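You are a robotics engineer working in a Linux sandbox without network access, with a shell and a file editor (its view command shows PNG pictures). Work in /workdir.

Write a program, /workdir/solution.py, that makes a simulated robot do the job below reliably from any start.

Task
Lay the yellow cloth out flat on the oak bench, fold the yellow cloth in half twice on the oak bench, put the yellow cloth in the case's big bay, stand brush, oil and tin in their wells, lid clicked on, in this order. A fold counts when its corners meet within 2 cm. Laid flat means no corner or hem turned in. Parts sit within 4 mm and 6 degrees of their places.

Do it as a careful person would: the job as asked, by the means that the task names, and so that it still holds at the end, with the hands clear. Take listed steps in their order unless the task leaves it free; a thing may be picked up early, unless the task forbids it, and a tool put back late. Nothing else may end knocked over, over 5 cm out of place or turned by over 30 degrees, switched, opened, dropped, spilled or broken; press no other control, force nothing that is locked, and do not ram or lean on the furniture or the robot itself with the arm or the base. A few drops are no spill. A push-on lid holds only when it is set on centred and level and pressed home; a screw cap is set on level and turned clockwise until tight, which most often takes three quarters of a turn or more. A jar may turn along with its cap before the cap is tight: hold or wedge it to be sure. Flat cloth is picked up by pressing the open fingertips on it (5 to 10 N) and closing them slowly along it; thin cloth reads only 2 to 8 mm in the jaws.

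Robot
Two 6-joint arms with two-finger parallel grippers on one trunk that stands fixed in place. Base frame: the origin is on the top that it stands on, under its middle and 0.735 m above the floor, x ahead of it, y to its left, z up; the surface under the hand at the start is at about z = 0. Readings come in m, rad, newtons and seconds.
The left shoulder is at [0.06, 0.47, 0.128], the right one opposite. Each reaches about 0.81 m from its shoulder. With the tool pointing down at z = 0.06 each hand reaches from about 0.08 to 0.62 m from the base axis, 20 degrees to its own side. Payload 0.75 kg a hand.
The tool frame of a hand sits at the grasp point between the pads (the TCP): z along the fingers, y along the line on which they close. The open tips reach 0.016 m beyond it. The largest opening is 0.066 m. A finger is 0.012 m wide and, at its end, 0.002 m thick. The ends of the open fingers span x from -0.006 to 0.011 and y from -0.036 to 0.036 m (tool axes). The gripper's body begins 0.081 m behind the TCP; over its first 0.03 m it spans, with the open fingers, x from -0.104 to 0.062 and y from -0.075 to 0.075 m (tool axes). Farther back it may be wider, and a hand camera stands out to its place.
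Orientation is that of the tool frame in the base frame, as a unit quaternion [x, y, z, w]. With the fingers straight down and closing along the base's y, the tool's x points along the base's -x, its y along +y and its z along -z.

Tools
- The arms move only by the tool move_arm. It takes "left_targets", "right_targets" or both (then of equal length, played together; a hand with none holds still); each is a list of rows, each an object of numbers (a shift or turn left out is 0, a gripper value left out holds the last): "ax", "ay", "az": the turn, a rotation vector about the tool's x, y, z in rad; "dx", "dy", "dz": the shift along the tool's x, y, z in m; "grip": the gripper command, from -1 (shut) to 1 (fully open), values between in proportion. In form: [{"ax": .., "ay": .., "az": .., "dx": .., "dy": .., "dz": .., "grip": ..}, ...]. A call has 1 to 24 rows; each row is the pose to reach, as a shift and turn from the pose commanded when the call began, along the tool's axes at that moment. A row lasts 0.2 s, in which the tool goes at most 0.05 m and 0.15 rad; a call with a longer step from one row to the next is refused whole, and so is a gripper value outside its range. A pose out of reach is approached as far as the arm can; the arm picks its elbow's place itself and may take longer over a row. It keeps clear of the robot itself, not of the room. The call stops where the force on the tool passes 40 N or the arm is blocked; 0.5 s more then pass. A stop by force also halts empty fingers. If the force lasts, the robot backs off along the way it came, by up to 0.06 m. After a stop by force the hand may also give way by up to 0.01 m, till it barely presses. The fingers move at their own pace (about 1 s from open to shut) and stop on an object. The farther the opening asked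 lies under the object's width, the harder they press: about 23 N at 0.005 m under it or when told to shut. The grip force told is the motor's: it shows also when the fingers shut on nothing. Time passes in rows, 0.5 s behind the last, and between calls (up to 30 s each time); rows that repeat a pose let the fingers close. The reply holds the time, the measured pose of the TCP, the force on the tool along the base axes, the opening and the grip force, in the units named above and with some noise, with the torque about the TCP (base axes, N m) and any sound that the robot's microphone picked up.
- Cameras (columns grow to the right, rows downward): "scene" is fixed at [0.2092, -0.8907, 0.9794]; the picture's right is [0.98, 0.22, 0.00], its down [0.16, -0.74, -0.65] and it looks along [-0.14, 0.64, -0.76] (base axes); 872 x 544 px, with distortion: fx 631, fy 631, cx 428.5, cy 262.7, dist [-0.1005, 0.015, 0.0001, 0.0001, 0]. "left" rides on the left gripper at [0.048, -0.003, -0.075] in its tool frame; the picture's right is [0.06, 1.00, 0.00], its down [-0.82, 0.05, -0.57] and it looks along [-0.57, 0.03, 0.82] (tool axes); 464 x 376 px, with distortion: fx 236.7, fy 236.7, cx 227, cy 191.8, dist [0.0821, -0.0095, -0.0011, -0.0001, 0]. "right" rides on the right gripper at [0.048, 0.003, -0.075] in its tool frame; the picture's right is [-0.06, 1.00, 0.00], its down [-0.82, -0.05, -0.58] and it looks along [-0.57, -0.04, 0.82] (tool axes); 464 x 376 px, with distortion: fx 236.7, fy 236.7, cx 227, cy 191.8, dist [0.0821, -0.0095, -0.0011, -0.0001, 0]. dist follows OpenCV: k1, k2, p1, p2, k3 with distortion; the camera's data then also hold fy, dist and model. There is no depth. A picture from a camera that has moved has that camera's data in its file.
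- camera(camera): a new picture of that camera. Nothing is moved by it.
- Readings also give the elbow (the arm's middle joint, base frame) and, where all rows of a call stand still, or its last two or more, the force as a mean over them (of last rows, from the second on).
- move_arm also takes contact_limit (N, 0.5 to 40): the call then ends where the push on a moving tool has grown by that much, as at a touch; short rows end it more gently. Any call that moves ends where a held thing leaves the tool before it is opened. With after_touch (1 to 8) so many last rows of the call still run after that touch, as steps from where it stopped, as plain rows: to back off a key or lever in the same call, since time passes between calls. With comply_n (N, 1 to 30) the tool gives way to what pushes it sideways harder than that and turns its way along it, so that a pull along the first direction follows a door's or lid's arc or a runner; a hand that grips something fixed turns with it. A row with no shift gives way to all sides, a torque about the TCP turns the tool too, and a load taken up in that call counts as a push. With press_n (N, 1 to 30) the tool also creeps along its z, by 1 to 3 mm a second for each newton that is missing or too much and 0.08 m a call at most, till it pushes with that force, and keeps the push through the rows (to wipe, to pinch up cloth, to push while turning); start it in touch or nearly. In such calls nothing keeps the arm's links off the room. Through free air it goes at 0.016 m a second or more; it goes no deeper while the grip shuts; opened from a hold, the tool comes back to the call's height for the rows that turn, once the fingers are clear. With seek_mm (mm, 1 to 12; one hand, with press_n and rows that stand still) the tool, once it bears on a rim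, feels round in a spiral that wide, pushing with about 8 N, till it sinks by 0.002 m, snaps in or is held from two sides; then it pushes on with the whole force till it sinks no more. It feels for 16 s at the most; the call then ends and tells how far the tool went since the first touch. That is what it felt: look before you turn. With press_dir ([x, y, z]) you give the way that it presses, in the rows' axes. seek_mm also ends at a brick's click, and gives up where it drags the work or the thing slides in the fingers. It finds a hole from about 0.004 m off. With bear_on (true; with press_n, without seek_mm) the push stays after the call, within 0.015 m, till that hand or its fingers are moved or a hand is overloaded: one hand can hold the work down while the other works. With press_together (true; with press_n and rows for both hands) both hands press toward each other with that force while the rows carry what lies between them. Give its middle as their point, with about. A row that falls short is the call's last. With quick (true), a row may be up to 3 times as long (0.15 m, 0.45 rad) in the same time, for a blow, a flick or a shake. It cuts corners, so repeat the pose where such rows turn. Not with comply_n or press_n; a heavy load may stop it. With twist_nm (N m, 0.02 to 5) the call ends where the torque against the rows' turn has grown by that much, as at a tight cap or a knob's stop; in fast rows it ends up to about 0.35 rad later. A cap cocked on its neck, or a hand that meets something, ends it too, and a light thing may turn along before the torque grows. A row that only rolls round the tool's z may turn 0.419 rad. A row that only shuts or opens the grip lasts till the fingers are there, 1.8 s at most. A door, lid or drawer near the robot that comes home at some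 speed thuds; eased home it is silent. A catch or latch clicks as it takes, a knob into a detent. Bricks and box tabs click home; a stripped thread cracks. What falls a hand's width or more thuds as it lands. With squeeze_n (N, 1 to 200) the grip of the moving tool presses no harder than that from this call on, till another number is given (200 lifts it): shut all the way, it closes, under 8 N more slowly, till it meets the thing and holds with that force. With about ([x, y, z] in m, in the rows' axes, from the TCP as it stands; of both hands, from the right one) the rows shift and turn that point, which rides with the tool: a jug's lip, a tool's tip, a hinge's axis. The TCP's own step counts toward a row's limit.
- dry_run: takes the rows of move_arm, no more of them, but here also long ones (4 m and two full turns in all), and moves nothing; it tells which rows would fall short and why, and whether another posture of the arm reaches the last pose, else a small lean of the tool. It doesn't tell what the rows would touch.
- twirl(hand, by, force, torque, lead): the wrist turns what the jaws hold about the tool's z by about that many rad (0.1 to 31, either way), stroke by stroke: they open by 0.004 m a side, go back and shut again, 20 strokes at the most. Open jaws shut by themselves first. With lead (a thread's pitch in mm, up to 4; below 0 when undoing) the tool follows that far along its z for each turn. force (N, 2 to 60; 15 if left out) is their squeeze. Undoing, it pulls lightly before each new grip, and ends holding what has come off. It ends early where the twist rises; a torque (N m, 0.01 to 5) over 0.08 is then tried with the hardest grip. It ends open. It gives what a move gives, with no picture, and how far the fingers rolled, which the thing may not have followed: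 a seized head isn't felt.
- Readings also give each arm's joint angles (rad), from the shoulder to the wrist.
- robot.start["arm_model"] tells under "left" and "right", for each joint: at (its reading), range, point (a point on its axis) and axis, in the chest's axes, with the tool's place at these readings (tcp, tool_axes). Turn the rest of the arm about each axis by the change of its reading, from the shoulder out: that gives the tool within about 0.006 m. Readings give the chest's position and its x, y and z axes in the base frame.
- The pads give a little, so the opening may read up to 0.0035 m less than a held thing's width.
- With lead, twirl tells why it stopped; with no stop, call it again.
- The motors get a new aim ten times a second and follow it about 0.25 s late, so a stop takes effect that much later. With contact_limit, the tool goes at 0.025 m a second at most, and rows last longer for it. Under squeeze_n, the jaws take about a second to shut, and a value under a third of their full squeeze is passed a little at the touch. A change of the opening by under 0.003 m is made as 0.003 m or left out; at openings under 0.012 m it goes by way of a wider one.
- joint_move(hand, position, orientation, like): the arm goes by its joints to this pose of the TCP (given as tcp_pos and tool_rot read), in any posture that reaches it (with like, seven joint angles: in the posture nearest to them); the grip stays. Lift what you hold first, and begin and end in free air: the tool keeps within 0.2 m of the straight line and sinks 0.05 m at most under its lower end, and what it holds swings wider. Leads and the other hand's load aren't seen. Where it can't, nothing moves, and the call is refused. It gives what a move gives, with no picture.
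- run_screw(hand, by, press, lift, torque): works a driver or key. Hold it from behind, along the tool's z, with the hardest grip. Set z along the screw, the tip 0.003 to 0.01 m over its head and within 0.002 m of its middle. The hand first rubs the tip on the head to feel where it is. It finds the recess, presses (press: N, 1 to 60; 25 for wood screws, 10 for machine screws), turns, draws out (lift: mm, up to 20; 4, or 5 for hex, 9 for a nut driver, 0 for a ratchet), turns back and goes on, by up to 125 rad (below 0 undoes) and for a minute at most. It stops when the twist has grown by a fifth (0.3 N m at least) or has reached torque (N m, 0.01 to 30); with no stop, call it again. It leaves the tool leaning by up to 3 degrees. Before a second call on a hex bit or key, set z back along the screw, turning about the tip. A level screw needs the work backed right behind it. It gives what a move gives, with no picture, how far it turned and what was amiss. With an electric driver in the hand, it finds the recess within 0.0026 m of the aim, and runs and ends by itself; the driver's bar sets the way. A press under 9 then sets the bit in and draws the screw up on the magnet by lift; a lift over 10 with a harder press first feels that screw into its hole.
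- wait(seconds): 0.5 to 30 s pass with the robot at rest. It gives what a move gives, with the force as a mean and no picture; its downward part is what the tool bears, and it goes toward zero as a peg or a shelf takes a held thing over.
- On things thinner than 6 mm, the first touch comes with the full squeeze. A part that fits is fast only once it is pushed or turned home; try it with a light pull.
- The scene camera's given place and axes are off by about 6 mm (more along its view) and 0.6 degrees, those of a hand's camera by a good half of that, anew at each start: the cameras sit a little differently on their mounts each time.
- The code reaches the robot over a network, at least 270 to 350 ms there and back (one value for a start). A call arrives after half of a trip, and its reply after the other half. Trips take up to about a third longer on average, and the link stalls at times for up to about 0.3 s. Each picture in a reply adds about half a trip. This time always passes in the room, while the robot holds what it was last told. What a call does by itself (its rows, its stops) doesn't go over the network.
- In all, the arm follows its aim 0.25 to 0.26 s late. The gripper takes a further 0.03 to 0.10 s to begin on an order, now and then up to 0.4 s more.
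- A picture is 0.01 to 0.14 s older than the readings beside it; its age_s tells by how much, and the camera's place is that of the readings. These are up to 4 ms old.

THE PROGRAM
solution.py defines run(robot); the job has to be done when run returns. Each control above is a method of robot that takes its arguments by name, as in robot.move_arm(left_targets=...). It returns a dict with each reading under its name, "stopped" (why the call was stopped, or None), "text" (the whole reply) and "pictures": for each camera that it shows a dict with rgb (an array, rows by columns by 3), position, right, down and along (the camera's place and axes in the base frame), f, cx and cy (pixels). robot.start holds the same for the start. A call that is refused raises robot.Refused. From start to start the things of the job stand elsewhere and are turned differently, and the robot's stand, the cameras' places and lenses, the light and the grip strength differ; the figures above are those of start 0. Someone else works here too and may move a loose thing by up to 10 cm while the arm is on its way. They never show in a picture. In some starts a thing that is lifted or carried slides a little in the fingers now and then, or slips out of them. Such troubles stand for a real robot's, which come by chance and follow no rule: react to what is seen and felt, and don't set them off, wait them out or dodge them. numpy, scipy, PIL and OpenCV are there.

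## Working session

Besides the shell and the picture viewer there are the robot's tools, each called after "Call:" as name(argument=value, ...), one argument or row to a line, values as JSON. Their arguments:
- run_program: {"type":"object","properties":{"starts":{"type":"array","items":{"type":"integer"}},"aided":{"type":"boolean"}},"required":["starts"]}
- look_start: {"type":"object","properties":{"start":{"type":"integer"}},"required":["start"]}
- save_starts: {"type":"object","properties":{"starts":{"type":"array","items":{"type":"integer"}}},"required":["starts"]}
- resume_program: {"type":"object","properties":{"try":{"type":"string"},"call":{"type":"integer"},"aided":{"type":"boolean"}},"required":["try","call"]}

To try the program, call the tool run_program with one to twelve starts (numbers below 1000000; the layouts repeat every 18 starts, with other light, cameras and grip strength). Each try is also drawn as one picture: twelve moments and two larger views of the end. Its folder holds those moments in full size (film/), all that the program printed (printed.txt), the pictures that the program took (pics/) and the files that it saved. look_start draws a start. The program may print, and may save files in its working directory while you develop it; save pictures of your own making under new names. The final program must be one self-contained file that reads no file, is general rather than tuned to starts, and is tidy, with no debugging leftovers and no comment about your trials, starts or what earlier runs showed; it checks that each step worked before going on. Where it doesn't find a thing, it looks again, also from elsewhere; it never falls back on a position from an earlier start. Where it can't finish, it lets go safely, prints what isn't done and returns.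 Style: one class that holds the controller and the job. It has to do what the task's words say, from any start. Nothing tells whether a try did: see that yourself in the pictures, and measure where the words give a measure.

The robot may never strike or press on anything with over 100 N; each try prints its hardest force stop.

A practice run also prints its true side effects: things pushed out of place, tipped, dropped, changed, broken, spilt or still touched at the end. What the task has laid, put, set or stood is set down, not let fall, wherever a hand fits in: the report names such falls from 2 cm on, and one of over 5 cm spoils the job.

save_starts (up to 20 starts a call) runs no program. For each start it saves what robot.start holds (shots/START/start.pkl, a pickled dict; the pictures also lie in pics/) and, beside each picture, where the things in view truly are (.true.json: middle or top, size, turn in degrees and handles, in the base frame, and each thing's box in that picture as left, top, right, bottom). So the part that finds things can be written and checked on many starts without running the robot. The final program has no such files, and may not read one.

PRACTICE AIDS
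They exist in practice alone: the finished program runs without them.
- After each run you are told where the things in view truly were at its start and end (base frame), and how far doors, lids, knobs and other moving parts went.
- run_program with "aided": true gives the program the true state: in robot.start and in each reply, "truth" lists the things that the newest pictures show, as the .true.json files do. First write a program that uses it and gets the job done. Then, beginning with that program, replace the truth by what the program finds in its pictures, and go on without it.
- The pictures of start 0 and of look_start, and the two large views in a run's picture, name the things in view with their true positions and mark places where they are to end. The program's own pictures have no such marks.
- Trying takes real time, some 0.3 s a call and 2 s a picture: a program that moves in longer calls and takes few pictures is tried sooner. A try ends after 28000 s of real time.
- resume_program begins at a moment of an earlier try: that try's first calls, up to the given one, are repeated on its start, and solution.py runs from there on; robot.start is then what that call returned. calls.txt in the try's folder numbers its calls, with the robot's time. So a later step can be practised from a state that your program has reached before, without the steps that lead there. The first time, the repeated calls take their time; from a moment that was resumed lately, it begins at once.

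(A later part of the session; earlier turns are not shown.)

```bash
cd /workdir; cat dev/parts/40_cloth_do.py dev/parts/45_fold.py dev/parts/60_things_do.py dev/parts/90_work.py
```

```text
    # ------------------------------------------------------------------ handling the cloth

    def press_way(self, hand):
        """The way to press, in the rows' axes, so that the soft arm pushes straight down."""
        arm = self.arms[hand]
        outward = unit(self.pose(hand)[0][:2] - arm.shoulder[:2])
        return (arm.command[1].T @ unit(at(-0.3 * outward, -1.0))).tolist()

    def holds_cloth(self, hand):
        return 0.0005 < self.opening(hand) < 0.02

    def plan_bite(self, hand, point, inward, sense, layers=1, avoid=None, opening=0.042, outside=0.01):
        """A pinch at a point of the cloth's outline: one finger beside the cloth, the other on it; or None.

        The hand tilts about its closing line where it must, and about the other so that both fingers bear.
        """
        waist = heading(point - self.arms[hand].shoulder[:2])
        yaw = waist + wrap(inward + sense * np.pi / 2 - waist)
        spot, grip = (point + (share * opening - outside) * along(inward) for share in (0.5, 1.0))
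        roll = (layers - 1) * LAYER / opening * along(inward)
        for tilt in (0.0, 0.15, -0.15, 0.3, -0.3, 0.45, -0.45):
            rotation = hand_down(yaw, tilt * along(yaw) + roll)
            poses = [(at(xy, z), rotation) for xy, z in ((spot, 0.0), (spot, 0.05), (grip, 0.0))]
            if self.things_gap(*poses[0], opening) > 0.005 and all(
                    self.slack(hand, *pose) > 0.05 and room_gap(*pose) > 0.012
                    and (avoid is None or hands_gap(pose, avoid) > 0.025) for pose in poses):
                return SimpleNamespace(spot=spot, grip=grip, inward=inward, yaw=yaw, rotation=rotation, opening=opening,
                                       tilt=abs(tilt), layers=layers)
        return None

    def plan_bites(self, points, inwards, senses, layers=1):
        """Pinches for both hands (left, right), with a pose in which the left one waits for the right; or None."""
        left = self.plan_bite("left", points[0], inwards[0], senses[0], layers)
        for away in (0.0, 0.4, 0.8) if left else ():
            tip = at(left.grip, 0.025)
            left.waiting = (tip, self.upright("left", tip, left.yaw, away * unit(points[1] - points[0])))
            right = self.plan_bite("right", points[1], inwards[1], senses[1], layers, left.waiting)
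            if right:
                return SimpleNamespace(left=left, right=right, cost=left.tilt + right.tilt + 0.2 * away)
        return None

    def pinch(self, hand, bite):
        """Press the open fingertips on the cloth, close them toward the inner one and lift a little."""
        spot, rotation, opening = bite.spot, bite.rotation, bite.opening
        if (self.travel(hand, at(spot, 0.04), rotation, opening, height=0.09)
                or self.go(hand, (at(spot, 0.006 + LAYER * bite.layers), rotation), step=0.008)):
            return False
        position, axes = self.arms[hand].command
        shares = np.r_[np.zeros(4), np.linspace(0, 1, int(opening / 0.007) + 1), 1.0]
        self.send({hand: [(position + share * at(bite.grip - spot, 0.0), axes, (1 - share) * opening) for share in shares]},
                  press_n=8, press_dir=self.press_way(hand))
        self.go(hand, *[(at(bite.grip, 0.02), rotation)] * 2)
        return self.holds_cloth(hand)

    def take(self, bites):
        """Pinch with the left hand and then with the right; if either misses, both let go."""
        self.make_room("right", (at(bites.left.spot, 0.05), bites.left.rotation))
        if not self.pinch("left", bites.left):
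            self.let_go("left")
            return False
        self.go("left", bites.left.waiting)
        if not self.pinch("right", bites.right):
            self.let_go("right")
            self.set_down("left")
            return False
        return True

    def hang(self, bites, middle, span, yaws):
        """Lift the pinched cloth until it hangs from both hands, side by side over `middle`."""
        left, right = bites.left.grip, bites.right.grip
        start, angle = (left + right) / 2, heading(left - right)
        first = {"left": bites.left.yaw, "right": bites.right.yaw}
        self.move_pair(*[self.pair(start + share * (middle - start), norm(left - right) + share * (span - norm(left - right)), z,
                                   {hand: first[hand] + share * (yaws[hand] - first[hand]) for hand in HANDS},
                                   angle + share * wrap(np.pi / 2 - angle))
                         for share, z in ((0.0, 0.05), (0.1, 0.13), (0.35, 0.22), (0.7, 0.3), (1.0, 0.34))], step=0.03)

    def set_down(self, *hands):
        """Lower these hands to the bench and let the cloth go."""
        self.move({hand: [(at(self.pose(hand)[0], 0.012), self.pose(hand)[1])] for hand in hands}, step=0.02)
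        self.let_go(*hands)

    def let_go(self, *hands, opening=0.03, rise=0.09):
        """Open the jaws where they are and draw the hands back."""
        self.set_jaws(hands, [opening] * 2)
        poses = {hand: self.pose(hand) for hand in hands}
        self.move({hand: [(tip - 0.03 * rotation[:, 2], rotation), (tip - 0.03 * rotation[:, 2] + rise * UP, rotation)]
                   for hand, (tip, rotation) in poses.items()}, step=0.025)

    def pair(self, middle, span, z, yaws, angle=np.pi / 2, lean=(0.0, 0.0)):
        """Poses of both hands, `span` apart with the left one toward `angle`, leaning apart as far as needed."""
        for apart in np.arange(0.0, 0.75, 0.1):
            poses = {}
            for hand, side in zip(HANDS, (1, -1)):
                tip = at(middle + side * span / 2 * along(angle), z)
                poses[hand] = (tip, self.upright(hand, tip, yaws[hand], lean - side * apart * along(angle)))
            if hands_gap(*poses.values()) > 0.03:
                break
        return poses

    def move_pair(self, *pairs, **options):
        return self.move({hand: [pair[hand] for pair in pairs] for hand in HANDS}, **options)

    # ------------------------------------------------------------------ laying the cloth flat

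    def plan_spread(self, tips, middle):
        """How the hands take these two tips (left, right) and turn to lay the cloth by them, or None."""
        across = tips[0].point - tips[1].point
        side = np.sign(cross(middle - tips[1].point, across))
        swing = wrap(np.pi / 2 - heading(across))
        plans = []
        for senses in product((1, -1), repeat=2):
            bites = self.plan_bites([tip.point for tip in tips], [tip.inward for tip in tips], senses)
            if bites:
                yaws = {hand: bite.yaw + swing + np.clip(wrap(heading([side, -sign]) - bite.inward - swing), -0.9, 0.9)
                        for hand, bite, sign in zip(HANDS, (bites.left, bites.right), (1, -1))}
                roll = max(abs(yaws["left"] + 1), abs(yaws["right"] - 1))
                if roll < 2.45:
                    plans.append(SimpleNamespace(bites=bites, yaws=yaws, side=side, tips=tips, cost=bites.cost + 0.1 * roll))
        return min(plans, key=lambda plan: plan.cost, default=None)

    def choose_spread(self, cloth, tried):
        """The best two tips to spread the cloth by: like corners, far apart, on one side of it, not tried before."""
        rated = []
        for tips in combinations(self.cloth_tips(cloth), 2):
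            tips = sorted(tips, key=lambda tip: -tip.point[1])
            across = tips[0].point - tips[1].point
            offsets = cross(unit(across), cloth.outline - tips[1].point)
            beyond = min(offsets.max(), -offsets.min())
            again = sum(norm(tip.point - point) < 0.05 for tip in tips for point in tried)
            if norm(across) > 0.12:
                rated.append((tips[0].score + tips[1].score - 12 * beyond - 0.5 * again
                              - 5 * max(0, 0.26 - norm(across)) - 30 * max(0, norm(across) - 0.33), tips))
        plans = []
        for rating, tips in sorted(rated, key=lambda entry: -entry[0]):
            if plans and rating < max(score for score, _ in plans):
                break
            for order in (tips, tips[::-1]):
                plan = self.plan_spread(order, cloth.middle) if order[0].point[1] > order[1].point[1] - 0.08 else None
                if plan:
                    plans.append((rating - plan.cost, plan))
        return max(plans, key=lambda entry: entry[0], default=(0, None))[1]

    def stretch(self, middle, span, z, yaws):
        """Draw the hands apart until the soft arms lag because the cloth is taut; returns the taut length."""
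        least = 0.003
        while span < 0.41 and all(self.holds_cloth(hand) for hand in HANDS):
            span += 0.012
            self.move_pair(self.pair(middle, span, z, yaws), step=0.004, free=False)
            lag = span - norm(self.pose("left")[0] - self.pose("right")[0])
            least = min(least, max(lag, 0.0))
            self.note("stretch", round(span, 3), round(lag, 4))
            if lag - least > 0.006:
                return span - 1.8 * lag
        return span

    def spread(self, plan):
        """Take two tips, lift the cloth, stretch it and lay it down while drawing it along the bench."""
        if not self.take(plan.bites):
            self.released = [tip.point for tip in plan.tips]
            return
        span = min(norm(plan.bites.left.grip - plan.bites.right.grip), 0.27)
        middle = CLOTH_SPOT + [0.06 * plan.side, 0.0]
        self.hang(plan.bites, middle, span, plan.yaws)
        span = self.stretch(middle, span, 0.34, plan.yaws)
        self.C(f"span {span:.3f} {self.opening('left')} {self.opening('right')}")
        y = CLOTH_SPOT[1] + max(0.0, span - 0.28) / 2
        first, last = (0.52, 0.155) if plan.side > 0 else (0.12, 0.48)
        stages = [(first + share * (last - first), z) for share, z in
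                  ((0.0, 0.34), (0.12, 0.3), (0.32, 0.26), (0.55, 0.18), (0.8, 0.07), (0.94, 0.02), (1.0, 0.011))]
        holding = [hand for hand in HANDS if self.holds_cloth(hand)]
        if len(holding) == 1:
            hand, = holding
            self.park(other(hand))
            tips = [np.array([x, y, z]) for x, z in stages]
            self.go(hand, *[(tip, self.upright(hand, tip, plan.yaws[hand])) for tip in tips], step=0.025)
        elif holding:
            self.move_pair(*[self.pair(np.array([x, y]), span, z, plan.yaws) for x, z in stages], step=0.02)
        self.released = [self.pose(hand)[0][:2] for hand in holding]
        self.let_go(*(holding or HANDS))

    def lay_flat(self):
        """Spread the cloth until it lies as a full square; returns that square."""
        spot = None
        for _ in range(10):
            cloth = self.survey_cloth(spot)
            box = self.fit_box(cloth)
            if box and box.sides.min() > 0.29 and box.bulge < 0.012 and box.blunt.max() < 0.016 and cloth.area > 0.089:
                return box
            plan = self.choose_spread(cloth, self.released)
            if plan is None:
                raise Unfinished("the cloth lies where the hands cannot take it")
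            self.spread(plan)
            spot = CLOTH_SPOT
        raise Unfinished("the cloth could not be laid flat")

    # ------------------------------------------------------------------ folding

    def plan_edge(self, ends, layers):
        """How the hands take the two corners (left, right) of an edge that has the cloth on its left, or None."""
        inward = heading(ends[0] - ends[1]) + np.pi / 2
        plans = []
        for left, right in product((0.0, 0.25, 0.5), repeat=2):
            bites = self.plan_bites(ends, (inward + np.pi / 4 + left, inward - np.pi / 4 - right), (1, -1), layers)
            if bites:
                plans.append((bites.cost + 0.8 * (left + right), bites))
        return min(plans, key=lambda entry: entry[0], default=(0, None))[1]

    def corner_ahead(self, hand, line, z):
        """The corner on this hand's side of the cloth that lies on the bench beyond x = `line`, or None."""
        view = self.look(hand)
        cloth = self.map_cloth([view], z)
        if cloth is None or (cloth.outline[:, 0] > line).sum() < 30:
            return None
        reach = np.where(cloth.outline[:, 0] > line, cloth.outline @ [1.0, 1.0 if hand == "left" else -1.0], -np.inf)
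        corner = cloth.outline[reach.argmax()]
        around = project(view, edge_ring(at(corner, z), 0.006, 12)[0])
        seen = in_picture(view, around).all() and sample(view.robot, around).max() < 0.5
        angle = tip_angles(cloth.outline, 14)[reach.argmax()]
        self.note("corner", hand, corner, seen, angle)
        return corner if seen and angle < 2.5 else None

    def lay_lower_half(self, width, layers, back, y, yaws):
        """Draw the hanging cloth backwards over the bench; returns its trailing corners if they lie well."""
        span = width - 2 * INSET[1]
        looking = {hand: side * (1.35 if layers == 1 else 0.8) for hand, side in zip(HANDS, (-1, 1))}
        stages = [(0.37, 0.34, 0.0), (0.32, 0.3, 0.0), (0.25, 0.27, 0.0), (0.18, 0.25, 0.3), (0.09, 0.205, 0.7), (0.0, 0.15, 1.0),
                  (0.035, 0.14, 1.0)]
        self.move_pair(*[self.pair(np.array([back + x, y]), span, z, {hand: yaws[hand] + share * (looking[hand] - yaws[hand])
                                                                      for hand in HANDS}, lean=np.array([0.2 * share, 0.0]))
                         for x, z, share in stages], step=0.02)
        self.call("wait", seconds=0.5)
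        corners = [self.corner_ahead(hand, back + 0.1, LAYER * layers) for hand in HANDS]
        self.C('half')
        if any(corner is None for corner in corners) or abs(norm(corners[0] - corners[1]) - width) > 0.025:
            return None
        return np.array(corners)

    def fold(self, bites, width, layers, back, y):
        """Hang the cloth from an edge, lay its lower half down backwards and its upper half forwards onto it."""
        if not self.take(bites):
            return False
        span = width - 2 * INSET[1]
        yaws = {"left": -np.pi / 4, "right": np.pi / 4}
        self.hang(bites, np.array([back + 0.3, y]), span, yaws)
        self.C('hang')
        for _ in range(3):
            corners = self.lay_lower_half(width, layers, back, y, yaws)
            if corners is not None or not all(self.holds_cloth(hand) for hand in HANDS):
                break
            self.move_pair(*[self.pair(np.array([back + x, y]), span, z, yaws) for x, z in ((0.12, 0.28), (0.25, 0.35))])
        if corners is None:
            self.move_pair(self.pair(CLOTH_SPOT + [-0.1, 0.0], span, 0.012, yaws), step=0.02)
            self.let_go(*HANDS)
            return False
        angle = heading(corners[0] - corners[1])
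        forward = along(angle - np.pi / 2)
        target, start = corners.mean(0) - INSET[0] * forward, np.array([back + 0.035, y])
        turned = {hand: yaw + angle - np.pi / 2 for hand, yaw in yaws.items()}
        way = [self.pair(start + share * (target - start), span, z, turned, np.pi / 2 + min(1, 2 * share) * (angle - np.pi / 2))
               for share, z in ((0.35, 0.125), (0.6, 0.1), (0.82, 0.06), (0.96, 0.03))]
        self.move_pair(*way, step=0.02)
        self.move_pair(self.pair(target, span, 0.009 + LAYER * layers, turned, angle), step=0.01)
        self.C('down')
        self.let_go(*HANDS)
        return True

    # ------------------------------------------------------------------ handling the things

    def plan_grasp(self, hand, name, goal, yaws=None):
        """The hand's rotations at a thing and at the goal for its foot, the thing staying upright; or None."""
        thing = THINGS[name]
        opening = min(OPEN, thing.width + 0.024)
        best = (0.0, None)
        for tilt in (0.0, 0.15, -0.15, 0.3, -0.3, 0.45, -0.45):
            choices = []
            for foot, jaws, allowed in ((self.feet[name], opening, None), (goal, thing.width + 0.008, yaws)):
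                waist = heading(foot[:2] - self.arms[hand].shoulder[:2])
                rated = []
                for yaw in waist + np.arange(-2.4, 2.41, 0.2) if allowed is None else allowed:
                    rotation = hand_down(yaw, tilt * along(yaw))
                    poses = [(foot + (thing.hold + z) * UP, rotation) for z in (0.0, thing.height - thing.hold + 0.03)]
                    if all(self.slack(hand, *pose) > 0.08 and room_gap(*pose) > 0.01 for pose in poses):
                        gap = self.things_gap(*poses[0], jaws, name)
                        rated.append((min(gap, 0.012) - 0.001 * abs(yaw - waist), rotation))
                choices.append(max(rated, key=lambda entry: entry[0], default=(-1.0, None)))
            rating = min(rating for rating, _ in choices) + 0.003 - 0.02 * abs(tilt)
            if rating > best[0] or (best[1] is None and rating > -0.01):
                best = (rating, SimpleNamespace(first=choices[0][1], last=choices[1][1], opening=opening))
            if best[0] > 0.008:
                break
        return best[1]

    def holds(self, hand, name):
        return abs(self.opening(hand) - THINGS[name].width + 0.0015) < 0.006

    def grasp(self, hand, name, plan):
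        """Come down on a thing, looking at it twice on the way, and close the jaws on it."""
        thing = THINGS[name]
        tip = self.feet[name] + (thing.height + 0.09) * UP
        self.make_room(other(hand), (tip, plan.first))
        self.travel(hand, tip, self.reachable(hand, tip, plan.first), OPEN)
        self.refine(hand, name)
        self.go(hand, (self.feet[name] + (thing.height + 0.02) * UP, plan.first))
        self.settle(hand)
        self.refine(hand, name)
        self.go(hand, *[(self.feet[name] + z * UP, plan.first, plan.opening) for z in (thing.height + 0.01, thing.hold)], step=0.015)
        self.settle(hand)
        self.st(hand, 'at grasp')
        self.set_jaws([hand], [0.0] * 3, squeeze_n=20)
        self.st(hand, 'closed')
        tip, rotation = self.pose(hand)
        self.held = rotation.T @ (self.feet.pop(name) - tip)
        return self.holds(hand, name)

    def carry(self, hand, name, foot, rotation, height):
        """Take the held thing to where its foot is at `foot`, keeping that at least `height` up on the way."""
        start = self.pose(hand)
        rise = -(start[1] @ self.held)[2]
        way = self.route(hand, start, (foot - rotation @ self.held, rotation), height + rise)
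        self.go(hand, *way, step=0.03)
        return self.holds(hand, name)

    def release(self, hand, name, foot):
        """Open the jaws a little and draw the hand up off the thing."""
        thing = THINGS[name]
        self.set_jaws([hand], [min(OPEN, thing.width + 0.009)] * 2, squeeze_n=200)
        tip, rotation = self.pose(hand)
        self.go(hand, (at(tip, foot[2] + thing.height + 0.025), rotation), step=0.015)
        self.feet[name] = foot

    def shift(self, hand, name, spot):
        """Stand a thing on another spot of the bench."""
        foot = at(spot, 0.0)
        plan = self.plan_grasp(hand, name, foot)
        self.grasp(hand, name, plan)
        self.carry(hand, name, foot + 0.01 * UP, plan.last, 0.1)
        self.tt(name, hand)
        self.pic(hand, 'held')
        self.go(hand, (foot - 0.001 * UP - plan.last @ self.held, plan.last), step=0.004, free=False)
        self.st(hand, 'down')
        self.tt(name, hand)
        self.release(hand, name, foot)
        self.tt(name, hand)

    def seat(self, name):
        """Put a thing from the bench into its well, or the lid onto the tin."""
        hand = "right"
        x, y, _ = WELLS["tin" if name == "lid" else name]
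        rim, floor = (CASE_FLOOR + THINGS["tin"].height, 0.021) if name == "lid" else (CASE_BLOCK, CASE_FLOOR)
        foot = self.from_case([x, y, floor])
        yaws = self.case[2] + (np.array([np.pi / 4, 3 * np.pi / 4, -np.pi / 4]) if name in ("tin", "lid") else np.array([np.pi / 2]))
        plan = self.plan_grasp(hand, name, foot, yaws)
        self.grasp(hand, name, plan)
        self.carry(hand, name, at(foot, rim + 0.03), plan.last, 0.055)
        self.settle(hand)
        self.pic(hand, 'over well')
        self.tt(name, hand, foot)
        self.go(hand, (at(foot, rim + 0.004) - plan.last @ self.held, plan.last), step=0.008)
        self.settle(hand, within=0.0006)
        self.st(hand, 'rim')
        self.tt(name, hand, foot)
        self.go(hand, (at(foot, rim - 0.005) - plan.last @ self.held, plan.last), step=0.003, free=False)
        self.st(hand, 'in')
        self.tt(name, hand, foot)
        tip, rotation = self.pose(hand)
        if (tip + rotation @ self.held)[2] > rim - 0.0025:
            self.set_jaws([hand], [0.0] * 3, press_n=8, seek_mm=5, press_dir=self.press_way(hand))
            self.st(hand, 'seek')
            self.tt(name, hand, foot)
        self.set_jaws([hand], [0.0] * 10, press_n=20 if name == "lid" else 4, press_dir=self.press_way(hand))
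        self.st(hand, 'pressed')
        self.tt(name, hand, foot)
        self.release(hand, name, foot)
        self.tt(name, hand, foot)
        self.go(hand, (self.pose(hand)[0] + 0.05 * UP, plan.last, OPEN))
        self.pic(hand, 'seated')


def run(robot):
    Job(robot).work()
```

```bash
cd /workdir; cat dev/hooks.py dev/exp2.py dev/lg.sh dev/show.py dev/maps.py dev/t10.py dev/fake.py dev/build.py
```

```text
import sys,time,pickle,copy,traceback,os; sys.path.insert(0,'/workdir/dev')
from job import *
import job as J
np.set_printoptions(precision=4, suppress=True, linewidth=170)
class Dev(Job):
    """logging wrapper: log.txt, log.pkl (views), checkpoints ck_<call>.pkl"""
    def __init__(s,robot,resume=None):
        if resume:
            s.__dict__.update(pickle.load(open(resume,'rb'))); s.robot=robot
            if 'left_tcp_pos' in robot.start: s.reading=robot.start
        else:
            s.n=0; s.truth=robot.start.get('truth'); s.start0=robot.start; Job.__init__(s,robot)
        s.views=[]; s.t0=time.time(); s.f=open('log.txt','w',buffering=1); s.tag=''
    def say(s,*a): print(f"[{s.n} t={s.reading['clock']:.0f} rt={time.time()-s.t0:.0f}]",*a,file=s.f)
    def note(s,*a): s.say(*a)
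    def call(s,control,**k):
        s.n+=1; r=Job.call(s,control,**k)
        if r.get('truth'): s.truth=r['truth']
        if control!='camera':
            ex=[l[:150] for l in r['text'].split('\n') if not l.startswith(('left_','right_','chest','clock','left joints','right joints'))]
            if ex: s.say('   !',ex)
        return r
    def thing(s,name):
        for t in s.truth or []:
            if t['name'].endswith(name): return t
    def look(s,camera):
        v=Job.look(s,camera); cl=s.thing('cloth')
        e={k:x for k,x in v.__dict__.items() if k in('camera','dist','lens','given','angles','opening','pos','rot','tool')}
        e.update(png=cv2.imencode('.png',v.rgb)[1],tag=s.tag or sys._getframe(1).f_code.co_name,truth=s.truth,n=s.n); s.views.append(e)
        s.say(f'  pic {len(s.views)-1} {camera} {e["tag"]}',(cl['own_corners'],cl['lies_open']) if cl else ''); s.tag=''
        return v
    def pic(s,camera,tag=''): s.tag=tag or '-'; return s.look(camera)
    def st(s,h,tag=''):
        r=s.reading; p=s.pose(h)[0]; s.say(tag,h,p,'off',((p-s.arms[h].goal[0])*1e3).round(1),'F',r[h+'_force'],'open',r[h+'_opening'],r[h+'_grip_force'])
    def cal(s):
        """cached calibration"""
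        import hashlib
        key=hashlib.md5(np.round(s.start0['pictures']['scene']['position'],4).tobytes()+np.round(s.start0['left_tcp_pos'],2).tobytes()).hexdigest()[:8]
        f=f'/workdir/cache/{key}.pkl'
        if os.path.exists(f):
            s.__dict__.update(pickle.load(open(f,'rb')))
            for h in HANDS: s.sync(h)
            s.park(*HANDS)
        else:
            s.calibrate()
            s.say([(x.view.camera[0],len(x.points),round(float(np.sqrt(np.mean(s.misfit(x,s.case,None)**2))),1)) for x in s.sightings if x.thing=='case'])
            for x in s.sightings:
                for k in ('rgb','light','redness','yellowness','case_red','robot'): x.view.__dict__.pop(k,None)
            pickle.dump({k:getattr(s,k) for k in ('errors','case','wood','sightings')},open(f,'wb'))
            s.park(*HANDS)
        s.say('case',s.case); [s.say(k,(v*1e3).round(0)) for k,v in s.errors.items()]
    def state(s):
        d={k:v for k,v in s.__dict__.items() if k not in('robot','views','f','t0')}
        return d
    def ck(s,tag=''):
        pickle.dump(s.state(),open(f'ck_{s.n}.pkl','wb')); s.say('CHECKPOINT',tag,s.n)
    def finish(s):
        d=s.state(); d['sightings']=[]
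        pickle.dump(dict(views=s.views,state=d),open('log.pkl','wb')); s.say('END')
def launch(cls,robot,resume=None):
    s=cls(robot,resume)
    try: s.work()
    except Exception: traceback.print_exc(file=s.f); print(traceback.format_exc()[-600:])
    finally: s.finish()
class Off(Job):
    """offline replay of logged views"""
    def __init__(s,run):
        L=pickle.load(open(f'/workdir/runs/{run}/log.pkl','rb')); s.__dict__.update(L['state']); s.L=L['views']
    def note(s,*a): print(*a)
    def view(s,i,relocate=True):
        e=s.L[i]; v=SimpleNamespace(**e); v.rgb=cv2.imdecode(e['png'],1)
        if relocate: s.locate(v,s.errors[v.camera])
        s.colour(v); return v
    def thing(s,name,i=None):
        for e in (s.L if i is None else [s.L[i]]):
            for t in e['truth'] or []:
                if t['name'].endswith(name): return t
from exp import *
import re
def here(): return int(re.search(r'start(\d+)',os.getcwd()).group(1)) if 'start' in os.getcwd() else -1
class F(Dev):
    C=Base.C; T=Base.T
    def scoop(s,h,spot,R,opening,slide,floor=0.0,press=8,end=0.0):
        s.travel(h,at(spot,floor+0.03),R,opening,height=0.09)
        s.go(h,(at(spot,floor+0.008),R),step=0.007); s.st(h,'down')
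        cl=np.linspace(opening,end,int(opening/0.007)+1)[1:]; p,r=s.arms[h].command
        rows=[(p,r,opening)]*5+[(p+at(slide,0)*(1-o/opening),r,o) for o in cl]+[(p+at(slide,0),r,end)]
        s.send({h:rows},press_n=press,press_dir=s.press_way(h)); 
        t=s.pose(h)[0]; s.say('closed',h,'moved',((t[:2]-spot)*1e3).round(),'want',(slide*1e3).round(),'z',t[2],s.opening(h),s.reading[h+'_grip_force'])
        s.go(h,*[(at(t,floor+0.018),R)]*2)
        return t[:2]
    def yaw_for(s,h,spot,inward,sense):
        w=heading(spot-s.arms[h].shoulder[:2]); return w+wrap(inward+sense*np.pi/2-w)
def runno(): return int(re.search(r'runs/(\d+)_',os.getcwd()).group(1)) if 'runs' in os.getcwd() else -1
CK={2:105,4:110,14:89,13:137}
class G(F):
    def pinch(s,h,b):
        r=Dev.pinch(s,h,b); s.say('pinch',h,b.spot,'yaw',round(b.yaw,2),'tilt',b.tilt,r,s.opening(h),'corner dist',(norm(s.T()-s.pose(h)[0])*1e3).round()); return r
    def gaps(s,tag):
        T=s.T(); s.C(tag); s.say('GAPS',tag,[(i,j,int(norm(T[i]-T[j])*1e3)) for i,j in combinations(range(4),2) if norm(T[i]-T[j])<0.15])
    def box(s,spot,z):
        i0=len(s.views); cl=s.survey_cloth(spot,z); b=s.fit_box(cl); s.say('area',cl.area,b and (b.sides,b.bulge,b.blunt)); s.maps.append(dict(views=range(i0,len(s.views)),tips=None,truth=s.T())); return cl,b
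FULL={'brush':'brush','oil':'bottle','tin':'wax tin','lid':'lid'}
class H(G):
    def tr(s,name):
        t=s.thing(FULL[name])
        if t: s.__dict__.setdefault('last',{})[name]=t
        return s.last[name]
    def tt(s,name,hand,goal=None):
        t=s.tr(name); f=at(t['centre'],t['foot_top_z'][0]); tip,R=s.pose(hand)
        s.say('   TRUE',name,(f*1e3).round(),'tilt',t['tilt'],'model-true',((tip+R@s.held-f)*1e3).round(1),'' if goal is None else ('true-goal',((f-goal)*1e3).round(1)))
    def refine(s,hand,name):
        s.pic(hand,name); t=s.tr(name); s.feet[name]=at(t['centre'],t['foot_top_z'][0])
    def true_feet(s):
        for n in THINGS: t=s.tr(n); s.feet[n]=at(t['centre'],0)
    def cloth_all(s):
        s.maps=[]; spot=None
        for it in range(6):
            i0=len(s.views); cl=s.survey_cloth(spot); b=s.fit_box(cl); s.C(); s.say('area',cl.area,b and (b.sides,b.bulge,b.blunt))
            flat=b and b.sides.min()>.29 and b.bulge<.012 and b.blunt.max()<.016 and cl.area>.089
            if here()<0 and it==1: flat=True; b.tips=np.array([[.47,.18],[.47,-.12],[.17,-.12],[.17,.18]])
            plan=None if flat else s.choose_spread(cl,s.released)
            s.maps.append(dict(views=range(i0,len(s.views)),tips=plan and plan.tips,truth=s.T())); s.ck('survey')
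            if not plan: break
            s.say('plan',plan.yaws,plan.side,plan.cost); s.spread(plan); spot=CLOTH_SPOT
        if not flat: return
        c=b.tips; ends=[c[np.argmax(c@[1,sg])] for sg in (1,-1)]
        if here()<0: H.corner_ahead=lambda s,h,l,z:np.array([l+.08,.22 if h=='left' else -.08])
        ok=s.fold(s.plan_edge(ends,1),0.30,1,0.14,0.07); s.gaps('fold1')
        cl,b=s.box(np.array([0.25,0.07]),0.005); s.ck('fold1')
        if not ok: return
        ends=[b.tips[np.argmax(b.tips@d)] for d in ([1,-1],[-1,-1])]
        if here()<0: ends=[np.array([.33,-.08]),np.array([.175,-.08])]; H.corner_ahead=lambda s,h,l,z:np.array([l+.08,.08 if h=='left' else -.07])
        s.say('ends',ends)
        ok=s.fold(s.plan_edge(ends,2),0.155,2,0.16,0.0); s.gaps('fold2')
        cl,b=s.box(np.array([0.28,0.0]),0.008); s.ck('fold2')
        if not ok: return
        ends=[b.tips[np.argmax(b.tips@d)] for d in ([1,1],[1,-1])]; m=(ends[0]+ends[1])/2; p=cl.outline[norm(cl.outline-m).argmin()]
        bite=s.plan_bite('right',p,heading(ends[0]-ends[1])+np.pi/2,-1,4,opening=0.05); s.park('left')
        if s.pinch('right',bite):
            P=lambda x,y,z:(np.array([x,y,z]),s.upright('right',np.array([x,y,z]),np.pi/2))
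            s.go('right',(at(bite.grip-[.03,0],.1),bite.rotation),P(.24,-.05,.22),P(.21,-.29,.22),step=0.025); s.call('wait',seconds=1.0); s.gaps('hang'); s.pic('scene')
            s.go('right',P(.21,-.29,.16),P(.27,-.29,.09),P(.33,-.29,.035),P(.345,-.29,.02),step=0.015); s.let_go('right'); s.gaps('bay')
            s.look_down('right',np.array([.287,-.29]),0.2); s.ck('bay')
#!/bin/bash
# lg.sh RUN PATTERN WIDTH
for r in $(echo $1 | tr ',' ' '); do echo "== $r"; sed "s/'stops so far[^']*',\? \?//; s/np.float64//g; s/array//g" /workdir/runs/$r/log.txt | grep -v "! \[\]" | grep -E "$2" | sed -E 's/^\[([0-9]+) t=[0-9]+ rt=[0-9]+\]/\1/' | cut -c1-${3:-160}; done
import sys; sys.path.insert(0,'/workdir/dev')
from hooks import *
from mont import mont
import glob
def findrun(r):
    return r if '_' in r else os.path.basename(sorted(glob.glob('/workdir/runs/*_start'+r))[-1])
if __name__=='__main__':
    ims=[]
    for run in sys.argv[1].split(','):
        run=findrun(run); o=Off(run)
        idx=eval(sys.argv[2]) if sys.argv[2]!='all' else range(len(o.L))
        for i in idx:
            if i>=len(o.L) or i<-len(o.L): continue
            v=o.view(i); im=v.rgb[...,::-1].copy(); cl=o.thing('cloth',i)
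            if cl:
                for k,(u,w) in enumerate(project(v,cl['own_corners'])):
                    if abs(u)<2000 and abs(w)<2000: cv2.circle(im,(int(u),int(w)),3,(255,0,0),1); cv2.putText(im,str(k),(int(u)+4,int(w)-4),0,.4,(255,0,0),1)
            if v.camera=='scene':
                u,w=project(v,[0.28,0.03,0.06]); k=v.lens[0,0]/norm(v.pos-[.28,0,0])*.42; W=int(2*k); H=int(W*376/464)
                u=int(np.clip(u-W/2,0,im.shape[1]-W)); w=int(np.clip(w-H/2,0,im.shape[0]-H)); im=im[w:w+H,u:u+W]
            ims.append((im,f"{run.split('start')[1]}:{i%len(o.L)} {v.camera} {v.tag}"))
    cv2.imwrite('/workdir/tmp/a.png',mont(ims,int(sys.argv[3]) if len(sys.argv)>3 else 4,int(sys.argv[4]) if len(sys.argv)>4 else 400))
import sys; sys.path.insert(0,'/workdir/dev')
from hooks import *
from mont import mont
from show import findrun
def top(o,views,xr=(0.0,0.58),yr=(-0.22,0.30),z=0.003):
    P=grid(xr,yr,0.001,z); best=np.zeros(P.shape[:2]); im=np.zeros(P.shape[:2]+(3,),np.uint8)
    for v in views:
        px=project(v,P); r=v.pos-P; w=(in_picture(v,px)&(sample(v.robot,px)<.5))*(r[...,2]/norm(r))**8/r[...,2]**3
        c=cv2.remap(v.rgb[...,::-1].copy(),px[...,0].astype(np.float32),px[...,1].astype(np.float32),cv2.INTER_LINEAR)
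        im[w>best]=c[w>best]; best=np.maximum(best,w)
    return np.ascontiguousarray(im[::-1,::-1]),lambda p:(int(round((yr[1]-p[1])*1000-1)),int(round((xr[1]-p[0])*1000-1)))
if __name__=='__main__':
    ims=[]
    for run in sys.argv[1].split(','):
        run=findrun(run); o=Off(run)
        for j,m in enumerate(o.maps):
            if len(sys.argv)>4 and j not in [q%len(o.maps) for q in eval(sys.argv[4])]: continue
            V=[o.view(i) for i in m['views']]; cl=o.map_cloth(V); im,f=top(o,V)
            cv2.polylines(im,[np.array([f(p) for p in cl.outline])],True,(255,255,255),1)
            for t in o.cloth_tips(cl): cv2.putText(im,f'{t.score:.1f}',f(t.point-0.02*along(t.inward)+[0,.015]),0,.6,(0,255,0),2)
            for k,c in enumerate(m['truth']): cv2.circle(im,f(c),5,(255,0,0),2)
            for t in m['tips'] or []: cv2.arrowedLine(im,f(t.point),f(t.point+0.03*along(t.inward)),(0,0,255),2)
            ims.append((im,f"{run.split('start')[1]}:{j} n={len(V)} {m.get('tag','')}"))
    cv2.imwrite('/workdir/tmp/a.png',mont(ims,int(sys.argv[2]),int(sys.argv[3])))
import sys; sys.path.insert(0,'/workdir/dev'); sys.path.insert(0,'/workdir')
from fake import *
import solution
os.chdir('/workdir/tmp')
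solution.Exp.calibrate_on=lambda s,h,L:[s.aim(h,*x) for x in L]
solution.Exp.cal=solution.Exp.calibrate
solution.Exp.ck=lambda s,t='':0
solution.run(Fake(int(sys.argv[1]) if len(sys.argv)>1 else 7))
print(open('log.txt').read()[-150:])
"""kinematic stand-in robot, to catch plain errors before a run"""
import sys; sys.path.insert(0,'/workdir/dev')
from hooks import *
class Fake:
    class Refused(Exception): pass
    def __init__(s,k):
        s.start=pickle.load(open(f'/workdir/shots/{k}/start.pkl','rb')); s.r={k:v for k,v in s.start.items() if k not in('pictures','arm_model')}
        import json,glob
        s.start['truth']=s.r['truth']=json.load(open(glob.glob(f'/workdir/shots/{k}/pics/*scene*.true.json')[0]))
        T=s.r['truth']; s.start['truth']=s.r['truth']=T if isinstance(T,list) else T['things']
        s.r['text']=''; s.r['stopped']=None
    def move_arm(s,**k):
        for h in HANDS:
            rows=k.get(h+'_targets')
            if not rows: continue
            assert len(rows)<=24
            r=rows[-1]; R=Rotation.from_quat(s.r[h+'_tool_rot']).as_matrix()
            s.r[h+'_tcp_pos']=np.array(s.r[h+'_tcp_pos'])+R@[r['dx'],r['dy'],r['dz']]
            s.r[h+'_tool_rot']=Rotation.from_matrix(R@turn([r['ax'],r['ay'],r['az']])).as_quat()
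            if 'grip' in r: s.r[h+'_opening']=max(.002,(r['grip']+1)/2*OPEN)
        s.r['clock']+=.2*len(k.get('left_targets') or k['right_targets'])+.8
        return dict(s.r)
    def joint_move(s,**k): return dict(s.r)
    def wait(s,**k): return dict(s.r)
    def camera(s,camera): return dict(pictures={camera:s.start['pictures'][camera]},text='',stopped=None)
import glob
open('/workdir/dev/job.py','w').write(''.join(open(f).read() for f in sorted(glob.glob('/workdir/dev/parts/*.py'))))
```

```bash
cd /workdir; dev/lg.sh 032_start1,032_start6 "=====|TRUE|!|rim|seek|pressed|closed|tight|Error" 190 | head -150
```

```text
== 032_start1
49 ===== brush
60 closed left [0.2423 0.23   0.0396] off [ 0.3  2.  -0.4] F [-1.6, 1.3, 1.0] open 0.0262 18.6
61    TRUE brush [131. -90.  13.] tilt 0 model-true [-3.4  0.4 -1.2] 
63    TRUE brush [133. -90.   1.] tilt 0 model-true [-2.5  0.5 -1.3] 
65    TRUE brush [133. -89.   0.] tilt 0 model-true [-0.6  0.7 45.2] 
76 closed right [ 0.1328 -0.0895  0.038 ] off [-0.2 -0.5 -2. ] F [0.7, 1.3, 7.7] open 0.0252 18.3
81    TRUE brush [ 127. -357.   53.] tilt 0 model-true [-2.2 -0.3 -4. ] ('true-goal', ([ 1.3, -0.7, 49. ]))
83 rim right [ 0.1256 -0.3563  0.0617] off [-0.   0.4 -0.3] F [0.8, -0.4, 4.4] open 0.0252 18.6
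83    TRUE brush [ 128. -356.   27.] tilt 0 model-true [-2.2  0.1 -3.3] ('true-goal', ([ 2.3,  0.3, 23. ]))
84    TRUE brush [ 128. -356.   21.] tilt 0 model-true [-1.8  1.1 -3.9] ('true-goal', ([ 2.3,  0.3, 17. ]))
85 pressed right [ 0.1247 -0.3584  0.043 ] off [-1.  -1.8 -9.9] F [0.5, 0.3, 6.0] open 0.0252 18.4
85    TRUE brush [ 127. -358.    8.] tilt 1 model-true [-2.   0.3 -2.9] ('true-goal', ([ 1.3, -1.7,  4. ]))
87    TRUE brush [ 127. -358.    5.] tilt 0 model-true [-4.4 -5.6 36.4] ('true-goal', ([ 1.3, -1.7,  1. ]))
89 ===== oil
99 closed left [0.153  0.1396 0.0292] off [ 0.  -0.4 -0.8] F [0.0, 0.8, 7.1] open 0.0287 17.8
101    TRUE oil [130. -93.   9.] tilt 1 model-true [-0.8  3.   0.4] 
103    TRUE oil [129. -93.   0.] tilt 1 model-true [-0.4  3.1 -0.3] 
105    TRUE oil [129. -93.   0.] tilt 0 model-true [-0.5  3.9 75.5] 
117 closed right [ 0.1301 -0.0934  0.0287] off [ 1.1 -0.4 -1.3] F [-0.7, -2.6, 0.1] open 0.0287 18.3
121    TRUE oil [ 129. -293.   53.] tilt 0 model-true [-3.2 -0.2 -2.3] ('true-goal', ([ 3.1,  0.3, 49. ]))
123 rim right [ 0.1267 -0.2934  0.0529] off [-0.4  0.1  0.2] F [-0.4, 0.2, 4.0] open 0.0287 18.2
123    TRUE oil [ 129. -293.   27.] tilt 0 model-true [-3.4 -0.1 -2.8] ('true-goal', ([ 3.1,  0.3, 23. ]))
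124    TRUE oil [ 129. -293.   18.] tilt 0 model-true [-2.5  0.3 -2.8] ('true-goal', ([ 3.1,  0.3, 14. ]))
125 pressed right [ 0.1268 -0.2949  0.0347] off [-0.3 -1.4 -9. ] F [-0.3, 2.6, 5.4] open 0.0287 18.2
125    TRUE oil [ 129. -295.    9.] tilt 1 model-true [-3.2  0.7 -3. ] ('true-goal', ([ 3.1, -1.7,  5. ]))
127    TRUE oil [ 129. -295.    5.] tilt 0 model-true [-4.  -6.9 62. ] ('true-goal', ([ 3.1, -1.7,  1. ]))
129 ===== tin
138 closed left [0.0061 0.2172 0.0182] off [ 0.1 -0.8  0.2] F [0.8, 4.7, 0.8] open 0.0508 17.5
139    TRUE tin [133. -91.  14.] tilt 0 model-true [-1.5  1.7 -0.7] 
141    TRUE tin [133. -92.   0.] tilt 0 model-true [-2.2  0.9 -0.8] 
143    TRUE tin [132. -93.   0.] tilt 0 model-true [-2.3  4.1 22. ] 
155 closed right [ 0.133  -0.0929  0.0174] off [ 1.   0.1 -0.6] F [0.0, -0.8, 3.8] open 0.0504 17.7
158    TRUE tin [ 130. -223.   51.] tilt 0 model-true [-3.8 -0.6 -1.4] ('true-goal', ([ 3.9,  0.3, 47. ]))
162 rim right [ 0.1279 -0.225   0.0404] off [ 0.9 -1.3 -1. ] F [-0.3, -1.0, 0.8] open 0.0504 17.9
162    TRUE tin [ 130. -225.   25.] tilt 0 model-true [-3.   0.4 -2. ] ('true-goal', ([ 3.9, -1.7, 21. ]))
163    TRUE tin [ 130. -223.   18.] tilt 1 model-true [-3.1  0.4 -1.7] ('true-goal', ([ 3.9,  0.3, 14. ]))
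164 pressed right [ 0.1264 -0.2244  0.0292] off [-0.6 -0.7 -3.1] F [-0.3, -0.4, 3.4] open 0.0504 17.6
164    TRUE tin [ 129. -224.   13.] tilt 2 model-true [-3.5  0.1 -1.1] ('true-goal', ([ 2.9, -0.7,  9. ]))
166    TRUE tin [ 129. -225.    5.] tilt 0 model-true [-3.4 -1.4 25.7] ('true-goal', ([ 2.9, -1.7,  1. ]))
168 ===== lid
178 closed left [0.2315 0.4314 0.0029] off [ 0.5  0.4 -0.1] F [-0.4, -0.5, 10.1] open 0.0549 17.7
180    ! ['left hand out of reach, approached as far as the arm can: row 11 (row 11: the arm would meet the other arm; short by 0.016 m and 0.035 rad)', 'stopped in row 11 (left hand): the f
180    TRUE lid [200. -43.  94.] tilt 1 model-true [-1.6  1.7 -0.1] 
183    ! ['stopped in row 5 (left hand): the force on the tool passed its limit at 40 N (the readings are from after the stop) (hand on the other arm); the comma']
183    TRUE lid [206. -64.  77.] tilt 4 model-true [-1.9  0.4  2.1] 
185    TRUE lid [206. -63.  -4.] tilt 22 model-true [-1.  -2.7 52. ] 
199 closed right [ 0.2101 -0.0598  0.0057] off [4.1 2.2 6.7] F [2.1, 0.5, 24.2] open 0.0553 18.3
204    TRUE lid [ 102. -219.   48.] tilt 13 model-true [-3.7  4.2 -4.9] ('true-goal', ([-24.1,   4.3,  27. ]))
208 rim right [ 0.1011 -0.2112  0.0347] off [-29.7  11.6  -8. ] F [-1.8, 4.8, 7.1] open 0.0553 17.8
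208    TRUE lid [  99. -215.   30.] tilt 14 model-true [-3.   4.  -4.9] ('true-goal', ([-27.1,   8.3,   9. ]))
209    TRUE lid [  91. -205.   31.] tilt 12 model-true [-3.4  5.2 -6.9] ('true-goal', ([-35.1,  18.3,  10. ]))
210 pressed right [ 0.0931 -0.2005  0.0335] off [-37.7  22.3  -0.2] F [-10.0, 9.5, 27.4] open 0.0556 18.1
210    TRUE lid [  91. -205.   31.] tilt 11 model-true [-3.   5.1 -7. ] ('true-goal', ([-35.1,  18.3,  10. ]))
212    TRUE lid [  80. -192.   32.] tilt 0 model-true [-12.5   5.4   0.1] ('true-goal', ([-46.1,  31.3,  11. ]))
== 032_start6
52 ===== brush
59 closed left [0.2479 0.4473 0.039 ] off [-1.1  0.3 -1. ] F [0.5, 1.0, 8.0] open 0.0258 20.5
61    ! ['left hand out of reach, approached as far as the arm can: row 6 (row 6: the arm would meet the other arm; short by 0.021 m and 0.087 rad)']
61    TRUE brush [276.  62.  98.] tilt 1 model-true [-8.  -1.1 -0.4] 
63    ! ['left hand out of reach, approached as far as the arm can: row 1 (row 1: the arm would meet the other arm; short by 0.004 m and 0.017 rad)']
63    TRUE brush [276.  61.  98.] tilt 1 model-true [-8.3 -1.5 -0.2] 
65    TRUE brush [274.  62.   1.] tilt 5 model-true [-5.7 -7.1 57.1] 
78 closed right [0.2728 0.0617 0.0413] off [-1.2 -0.3  0.3] F [-0.2, -2.2, 0.6] open 0.026 20.1
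83    TRUE brush [ 125. -360.   50.] tilt 6 model-true [-0.8  3.5  0.3] ('true-goal', ([ 1., -3., 46.]))
85 rim right [ 0.123  -0.3582  0.064 ] off [ 0.2 -0.2 -0.2] F [1.3, 2.3, 5.0] open 0.026 19.9
85    TRUE brush [ 125. -360.   24.] tilt 6 model-true [-0.5  3.3 -0.2] ('true-goal', ([ 1., -3., 20.]))
86    ! ["right hand out of reach, approached as far as the arm can: row 2 (row 2: the arm would meet the robot's body; short by 0.005 m and 0.0 rad)"]
86    TRUE brush [ 125. -360.   23.] tilt 6 model-true [-0.6  3.3  0.4] ('true-goal', ([ 1., -3., 19.]))
87    ! ["right hand out of reach, approached as far as the arm can: row 1, 2, 3 (row 1: the arm would meet the robot's body; short by 0.0 m and 0.0 rad)"]
87 seek right [ 0.1226 -0.359   0.0606] off [-0.2 -1.   5.3] F [0.9, 0.0, 3.7] open 0.026 20.3
87    TRUE brush [ 124. -360.   20.] tilt 7 model-true [-0.   2.4  0.4] ('true-goal', ([ 0., -3., 16.]))
88    ! ["right hand out of reach, approached as far as the arm can: row 1 (row 1: the arm would meet the robot's body; short by 0.0 m and 0.0 rad)"]
88 pressed right [ 0.1225 -0.3591  0.0605] off [-0.3 -1.1  5.2] F [-0.2, 1.1, 3.1] open 0.026 19.9
88    TRUE brush [ 124. -360.   20.] tilt 7 model-true [-0.1  2.3  0.3] ('true-goal', ([ 0., -3., 16.]))
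90    TRUE brush [ 133. -358.    2.] tilt 20 model-true [-8.8 -2.7 48.8] ('true-goal', ([ 9., -1., -2.]))
92 ===== oil
104 closed left [0.3676 0.3922 0.0306] off [0.6 0.2 0.6] F [-2.5, 0.4, 1.4] open 0.0286 19.5
106    TRUE oil [130. -86.  17.] tilt 1 model-true [-3.7 -2.3 -1.8] 
108    TRUE oil [133. -88.   2.] tilt 1 model-true [-3.5 -2.8 -1.4] 
110    TRUE oil [134. -89.   0.] tilt 0 model-true [-5.3  2.5 69.2] 
124 closed right [ 0.1346 -0.0884  0.0303] off [0.6 0.6 0.3] F [-0.9, 4.9, 10.5] open 0.0286 20.3
129    TRUE oil [ 130. -294.   50.] tilt 0 model-true [-4.9  0.9  1.7] ('true-goal', ([ 6.3, -0. , 46. ]))
131 rim right [ 0.1248 -0.2934  0.0543] off [ 0.5 -0.1  0.1] F [1.0, 0.2, 3.8] open 0.0286 19.5
131    TRUE oil [ 128. -294.   22.] tilt 0 model-true [-3.7 -0.   2.1] ('true-goal', ([ 4.3, -0. , 18. ]))
132    TRUE oil [ 128. -293.   15.] tilt 0 model-true [-4.   0.7  1.1] ('true-goal', ([ 4.3,  1. , 11. ]))
133 pressed right [ 0.1239 -0.2934  0.0364] off [-0.4 -0.1 -8.9] F [-1.0, 0.1, 13.3] open 0.0286 19.8
133    TRUE oil [ 127. -295.    5.] tilt 0 model-true [-3.5  1.   1.1] ('true-goal', ([ 3.3, -1. ,  1. ]))
135    TRUE oil [ 127. -295.    5.] tilt 0 model-true [-5.  -2.  63.1] ('true-goal', ([ 3.3, -1. ,  1. ]))
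137 ===== tin
146 closed left [0.0907 0.0838 0.0171] off [ 0.7  0.8 -0.9] F [0.2, -0.7, 5.8] open 0.0506 19.8
147    TRUE tin [133. -88.  11.] tilt 1 model-true [-5.2 -3.1  0.6] 
149    TRUE tin [133. -87.   0.] tilt 1 model-true [-4.5 -3.1 -0.4] 
151    TRUE tin [133. -87.   0.] tilt 0 model-true [-3.8  0.6 29.8] 
164 closed right [ 0.133  -0.0864  0.0181] off [-0.   0.6  0.1] F [0.7, 1.7, 10.7] open 0.0506 19.3
169    TRUE tin [ 128. -226.   49.] tilt 0 model-true [-4.5  0.8  1.6] ('true-goal', ([ 4.6, -2. , 45. ]))
173 rim right [ 0.1243 -0.2235  0.0414] off [ 0.7 -0.  -0.7] F [1.2, 2.7, 0.8] open 0.0506 19.8
173    TRUE tin [ 128. -225.   22.] tilt 0 model-true [-4.   1.   1.3] ('true-goal', ([ 4.6, -1. , 18. ]))
174    TRUE tin [ 127. -224.   16.] tilt 0 model-true [-3.3  0.9  0.7] ('true-goal', ([ 3.6, -0. , 12. ]))
175 pressed right [ 0.1238 -0.2231  0.025 ] off [ 0.2  0.3 -8.1] F [1.7, 3.8, 4.9] open 0.0506 19.8
175    TRUE tin [ 127. -225.    6.] tilt 0 model-true [-3.4  1.5  0.9] ('true-goal', ([ 3.6, -1. ,  2. ]))
177    TRUE tin [ 127. -225.    5.] tilt 0 model-true [-5.7 -3.4 18.5] ('true-goal', ([ 3.6, -1. ,  1. ]))
179 ===== lid
189 closed left [0.168  0.2058 0.0032] off [-1.  -0.2  0.2] F [-1.1, 3.2, 0.5] open 0.055 19.3
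190    ! ['left hand out of reach, approached as far as the arm can: row 16 (row 16: the arm would meet the other arm; short by 0.017 m and 0.017 rad)']
190    TRUE lid [132. -70. 102.] tilt 2 model-true [-4.2 -0.4 -0.2] 
192    ! ['left hand out of reach, approached as far as the arm can: row 2 (row 2: the arm would meet the other arm; short by 0.004 m and 0.0 rad)']
192    TRUE lid [131. -70. 102.] tilt 2 model-true [-3.6 -1.2  0.1] 
193    ! ['heard: thud']
194    ! ['left hand out of reach, approached as far as the arm can: row 1 (row 1: the arm would meet the other arm; short by 0.009 m and 0.017 rad)']
194    TRUE lid [  96. -125.    0.] tilt 180 model-true [ 30.7  53.  102.3] 
205 closed right [ 0.0957 -0.125   0.0033] off [-0.3 -0.   0.3] F [0.4, 0.9, 4.5] open 0.0561 20.0
209    TRUE lid [ 127. -225.   57.] tilt 180 model-true [-4.   0.5  1.5] ('true-goal', ([ 3.6, -1. , 36. ]))
213 rim right [ 0.1228 -0.2249  0.0354] off [-0.3 -1.1 -0.9] F [2.4, 2.7, -4.6] open 0.0561 19.8
213    TRUE lid [ 127. -226.   31.] tilt 180 model-true [-3.9  0.9  1.1] ('true-goal', ([ 3.6, -2. , 10. ]))
214    TRUE lid [ 127. -223.   29.] tilt 180 model-true [-2.9  1.1 -0.2] ('true-goal', ([3.6, 1. , 8. ]))
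215    ! ['the right tool went since the first touch: [-0.0016, -0.0045, -0.0052]', 'stopped in row 3 (right hand): it sank and bears again, or is held from two sides; the commanded pose is 
215 seek right [ 0.1224 -0.2256  0.0266] off [-0.7 -1.8 -0.7] F [-1.1, -3.2, 4.2] open 0.0561 20.2
215    TRUE lid [ 126. -226.   30.] tilt 180 model-true [-3.3  0.2 -6.7] ('true-goal', ([ 2.6, -2. ,  9. ]))
216 pressed right [ 0.1239 -0.2226  0.0111] off [  0.8   1.3 -16.2] F [1.1, 3.4, 23.1] open 0.0521 18.2
216    TRUE lid [ 127. -225.   29.] tilt 180 model-true [ -2.8   2.5 -21.2] ('true-goal', ([ 3.6, -1. ,  8. ]))
218    TRUE lid [ 124. -233.   42.] tilt 175 model-true [ -3.    4.6 -15.4] ('true-goal', ([ 0.6, -9. , 21. ]))
```

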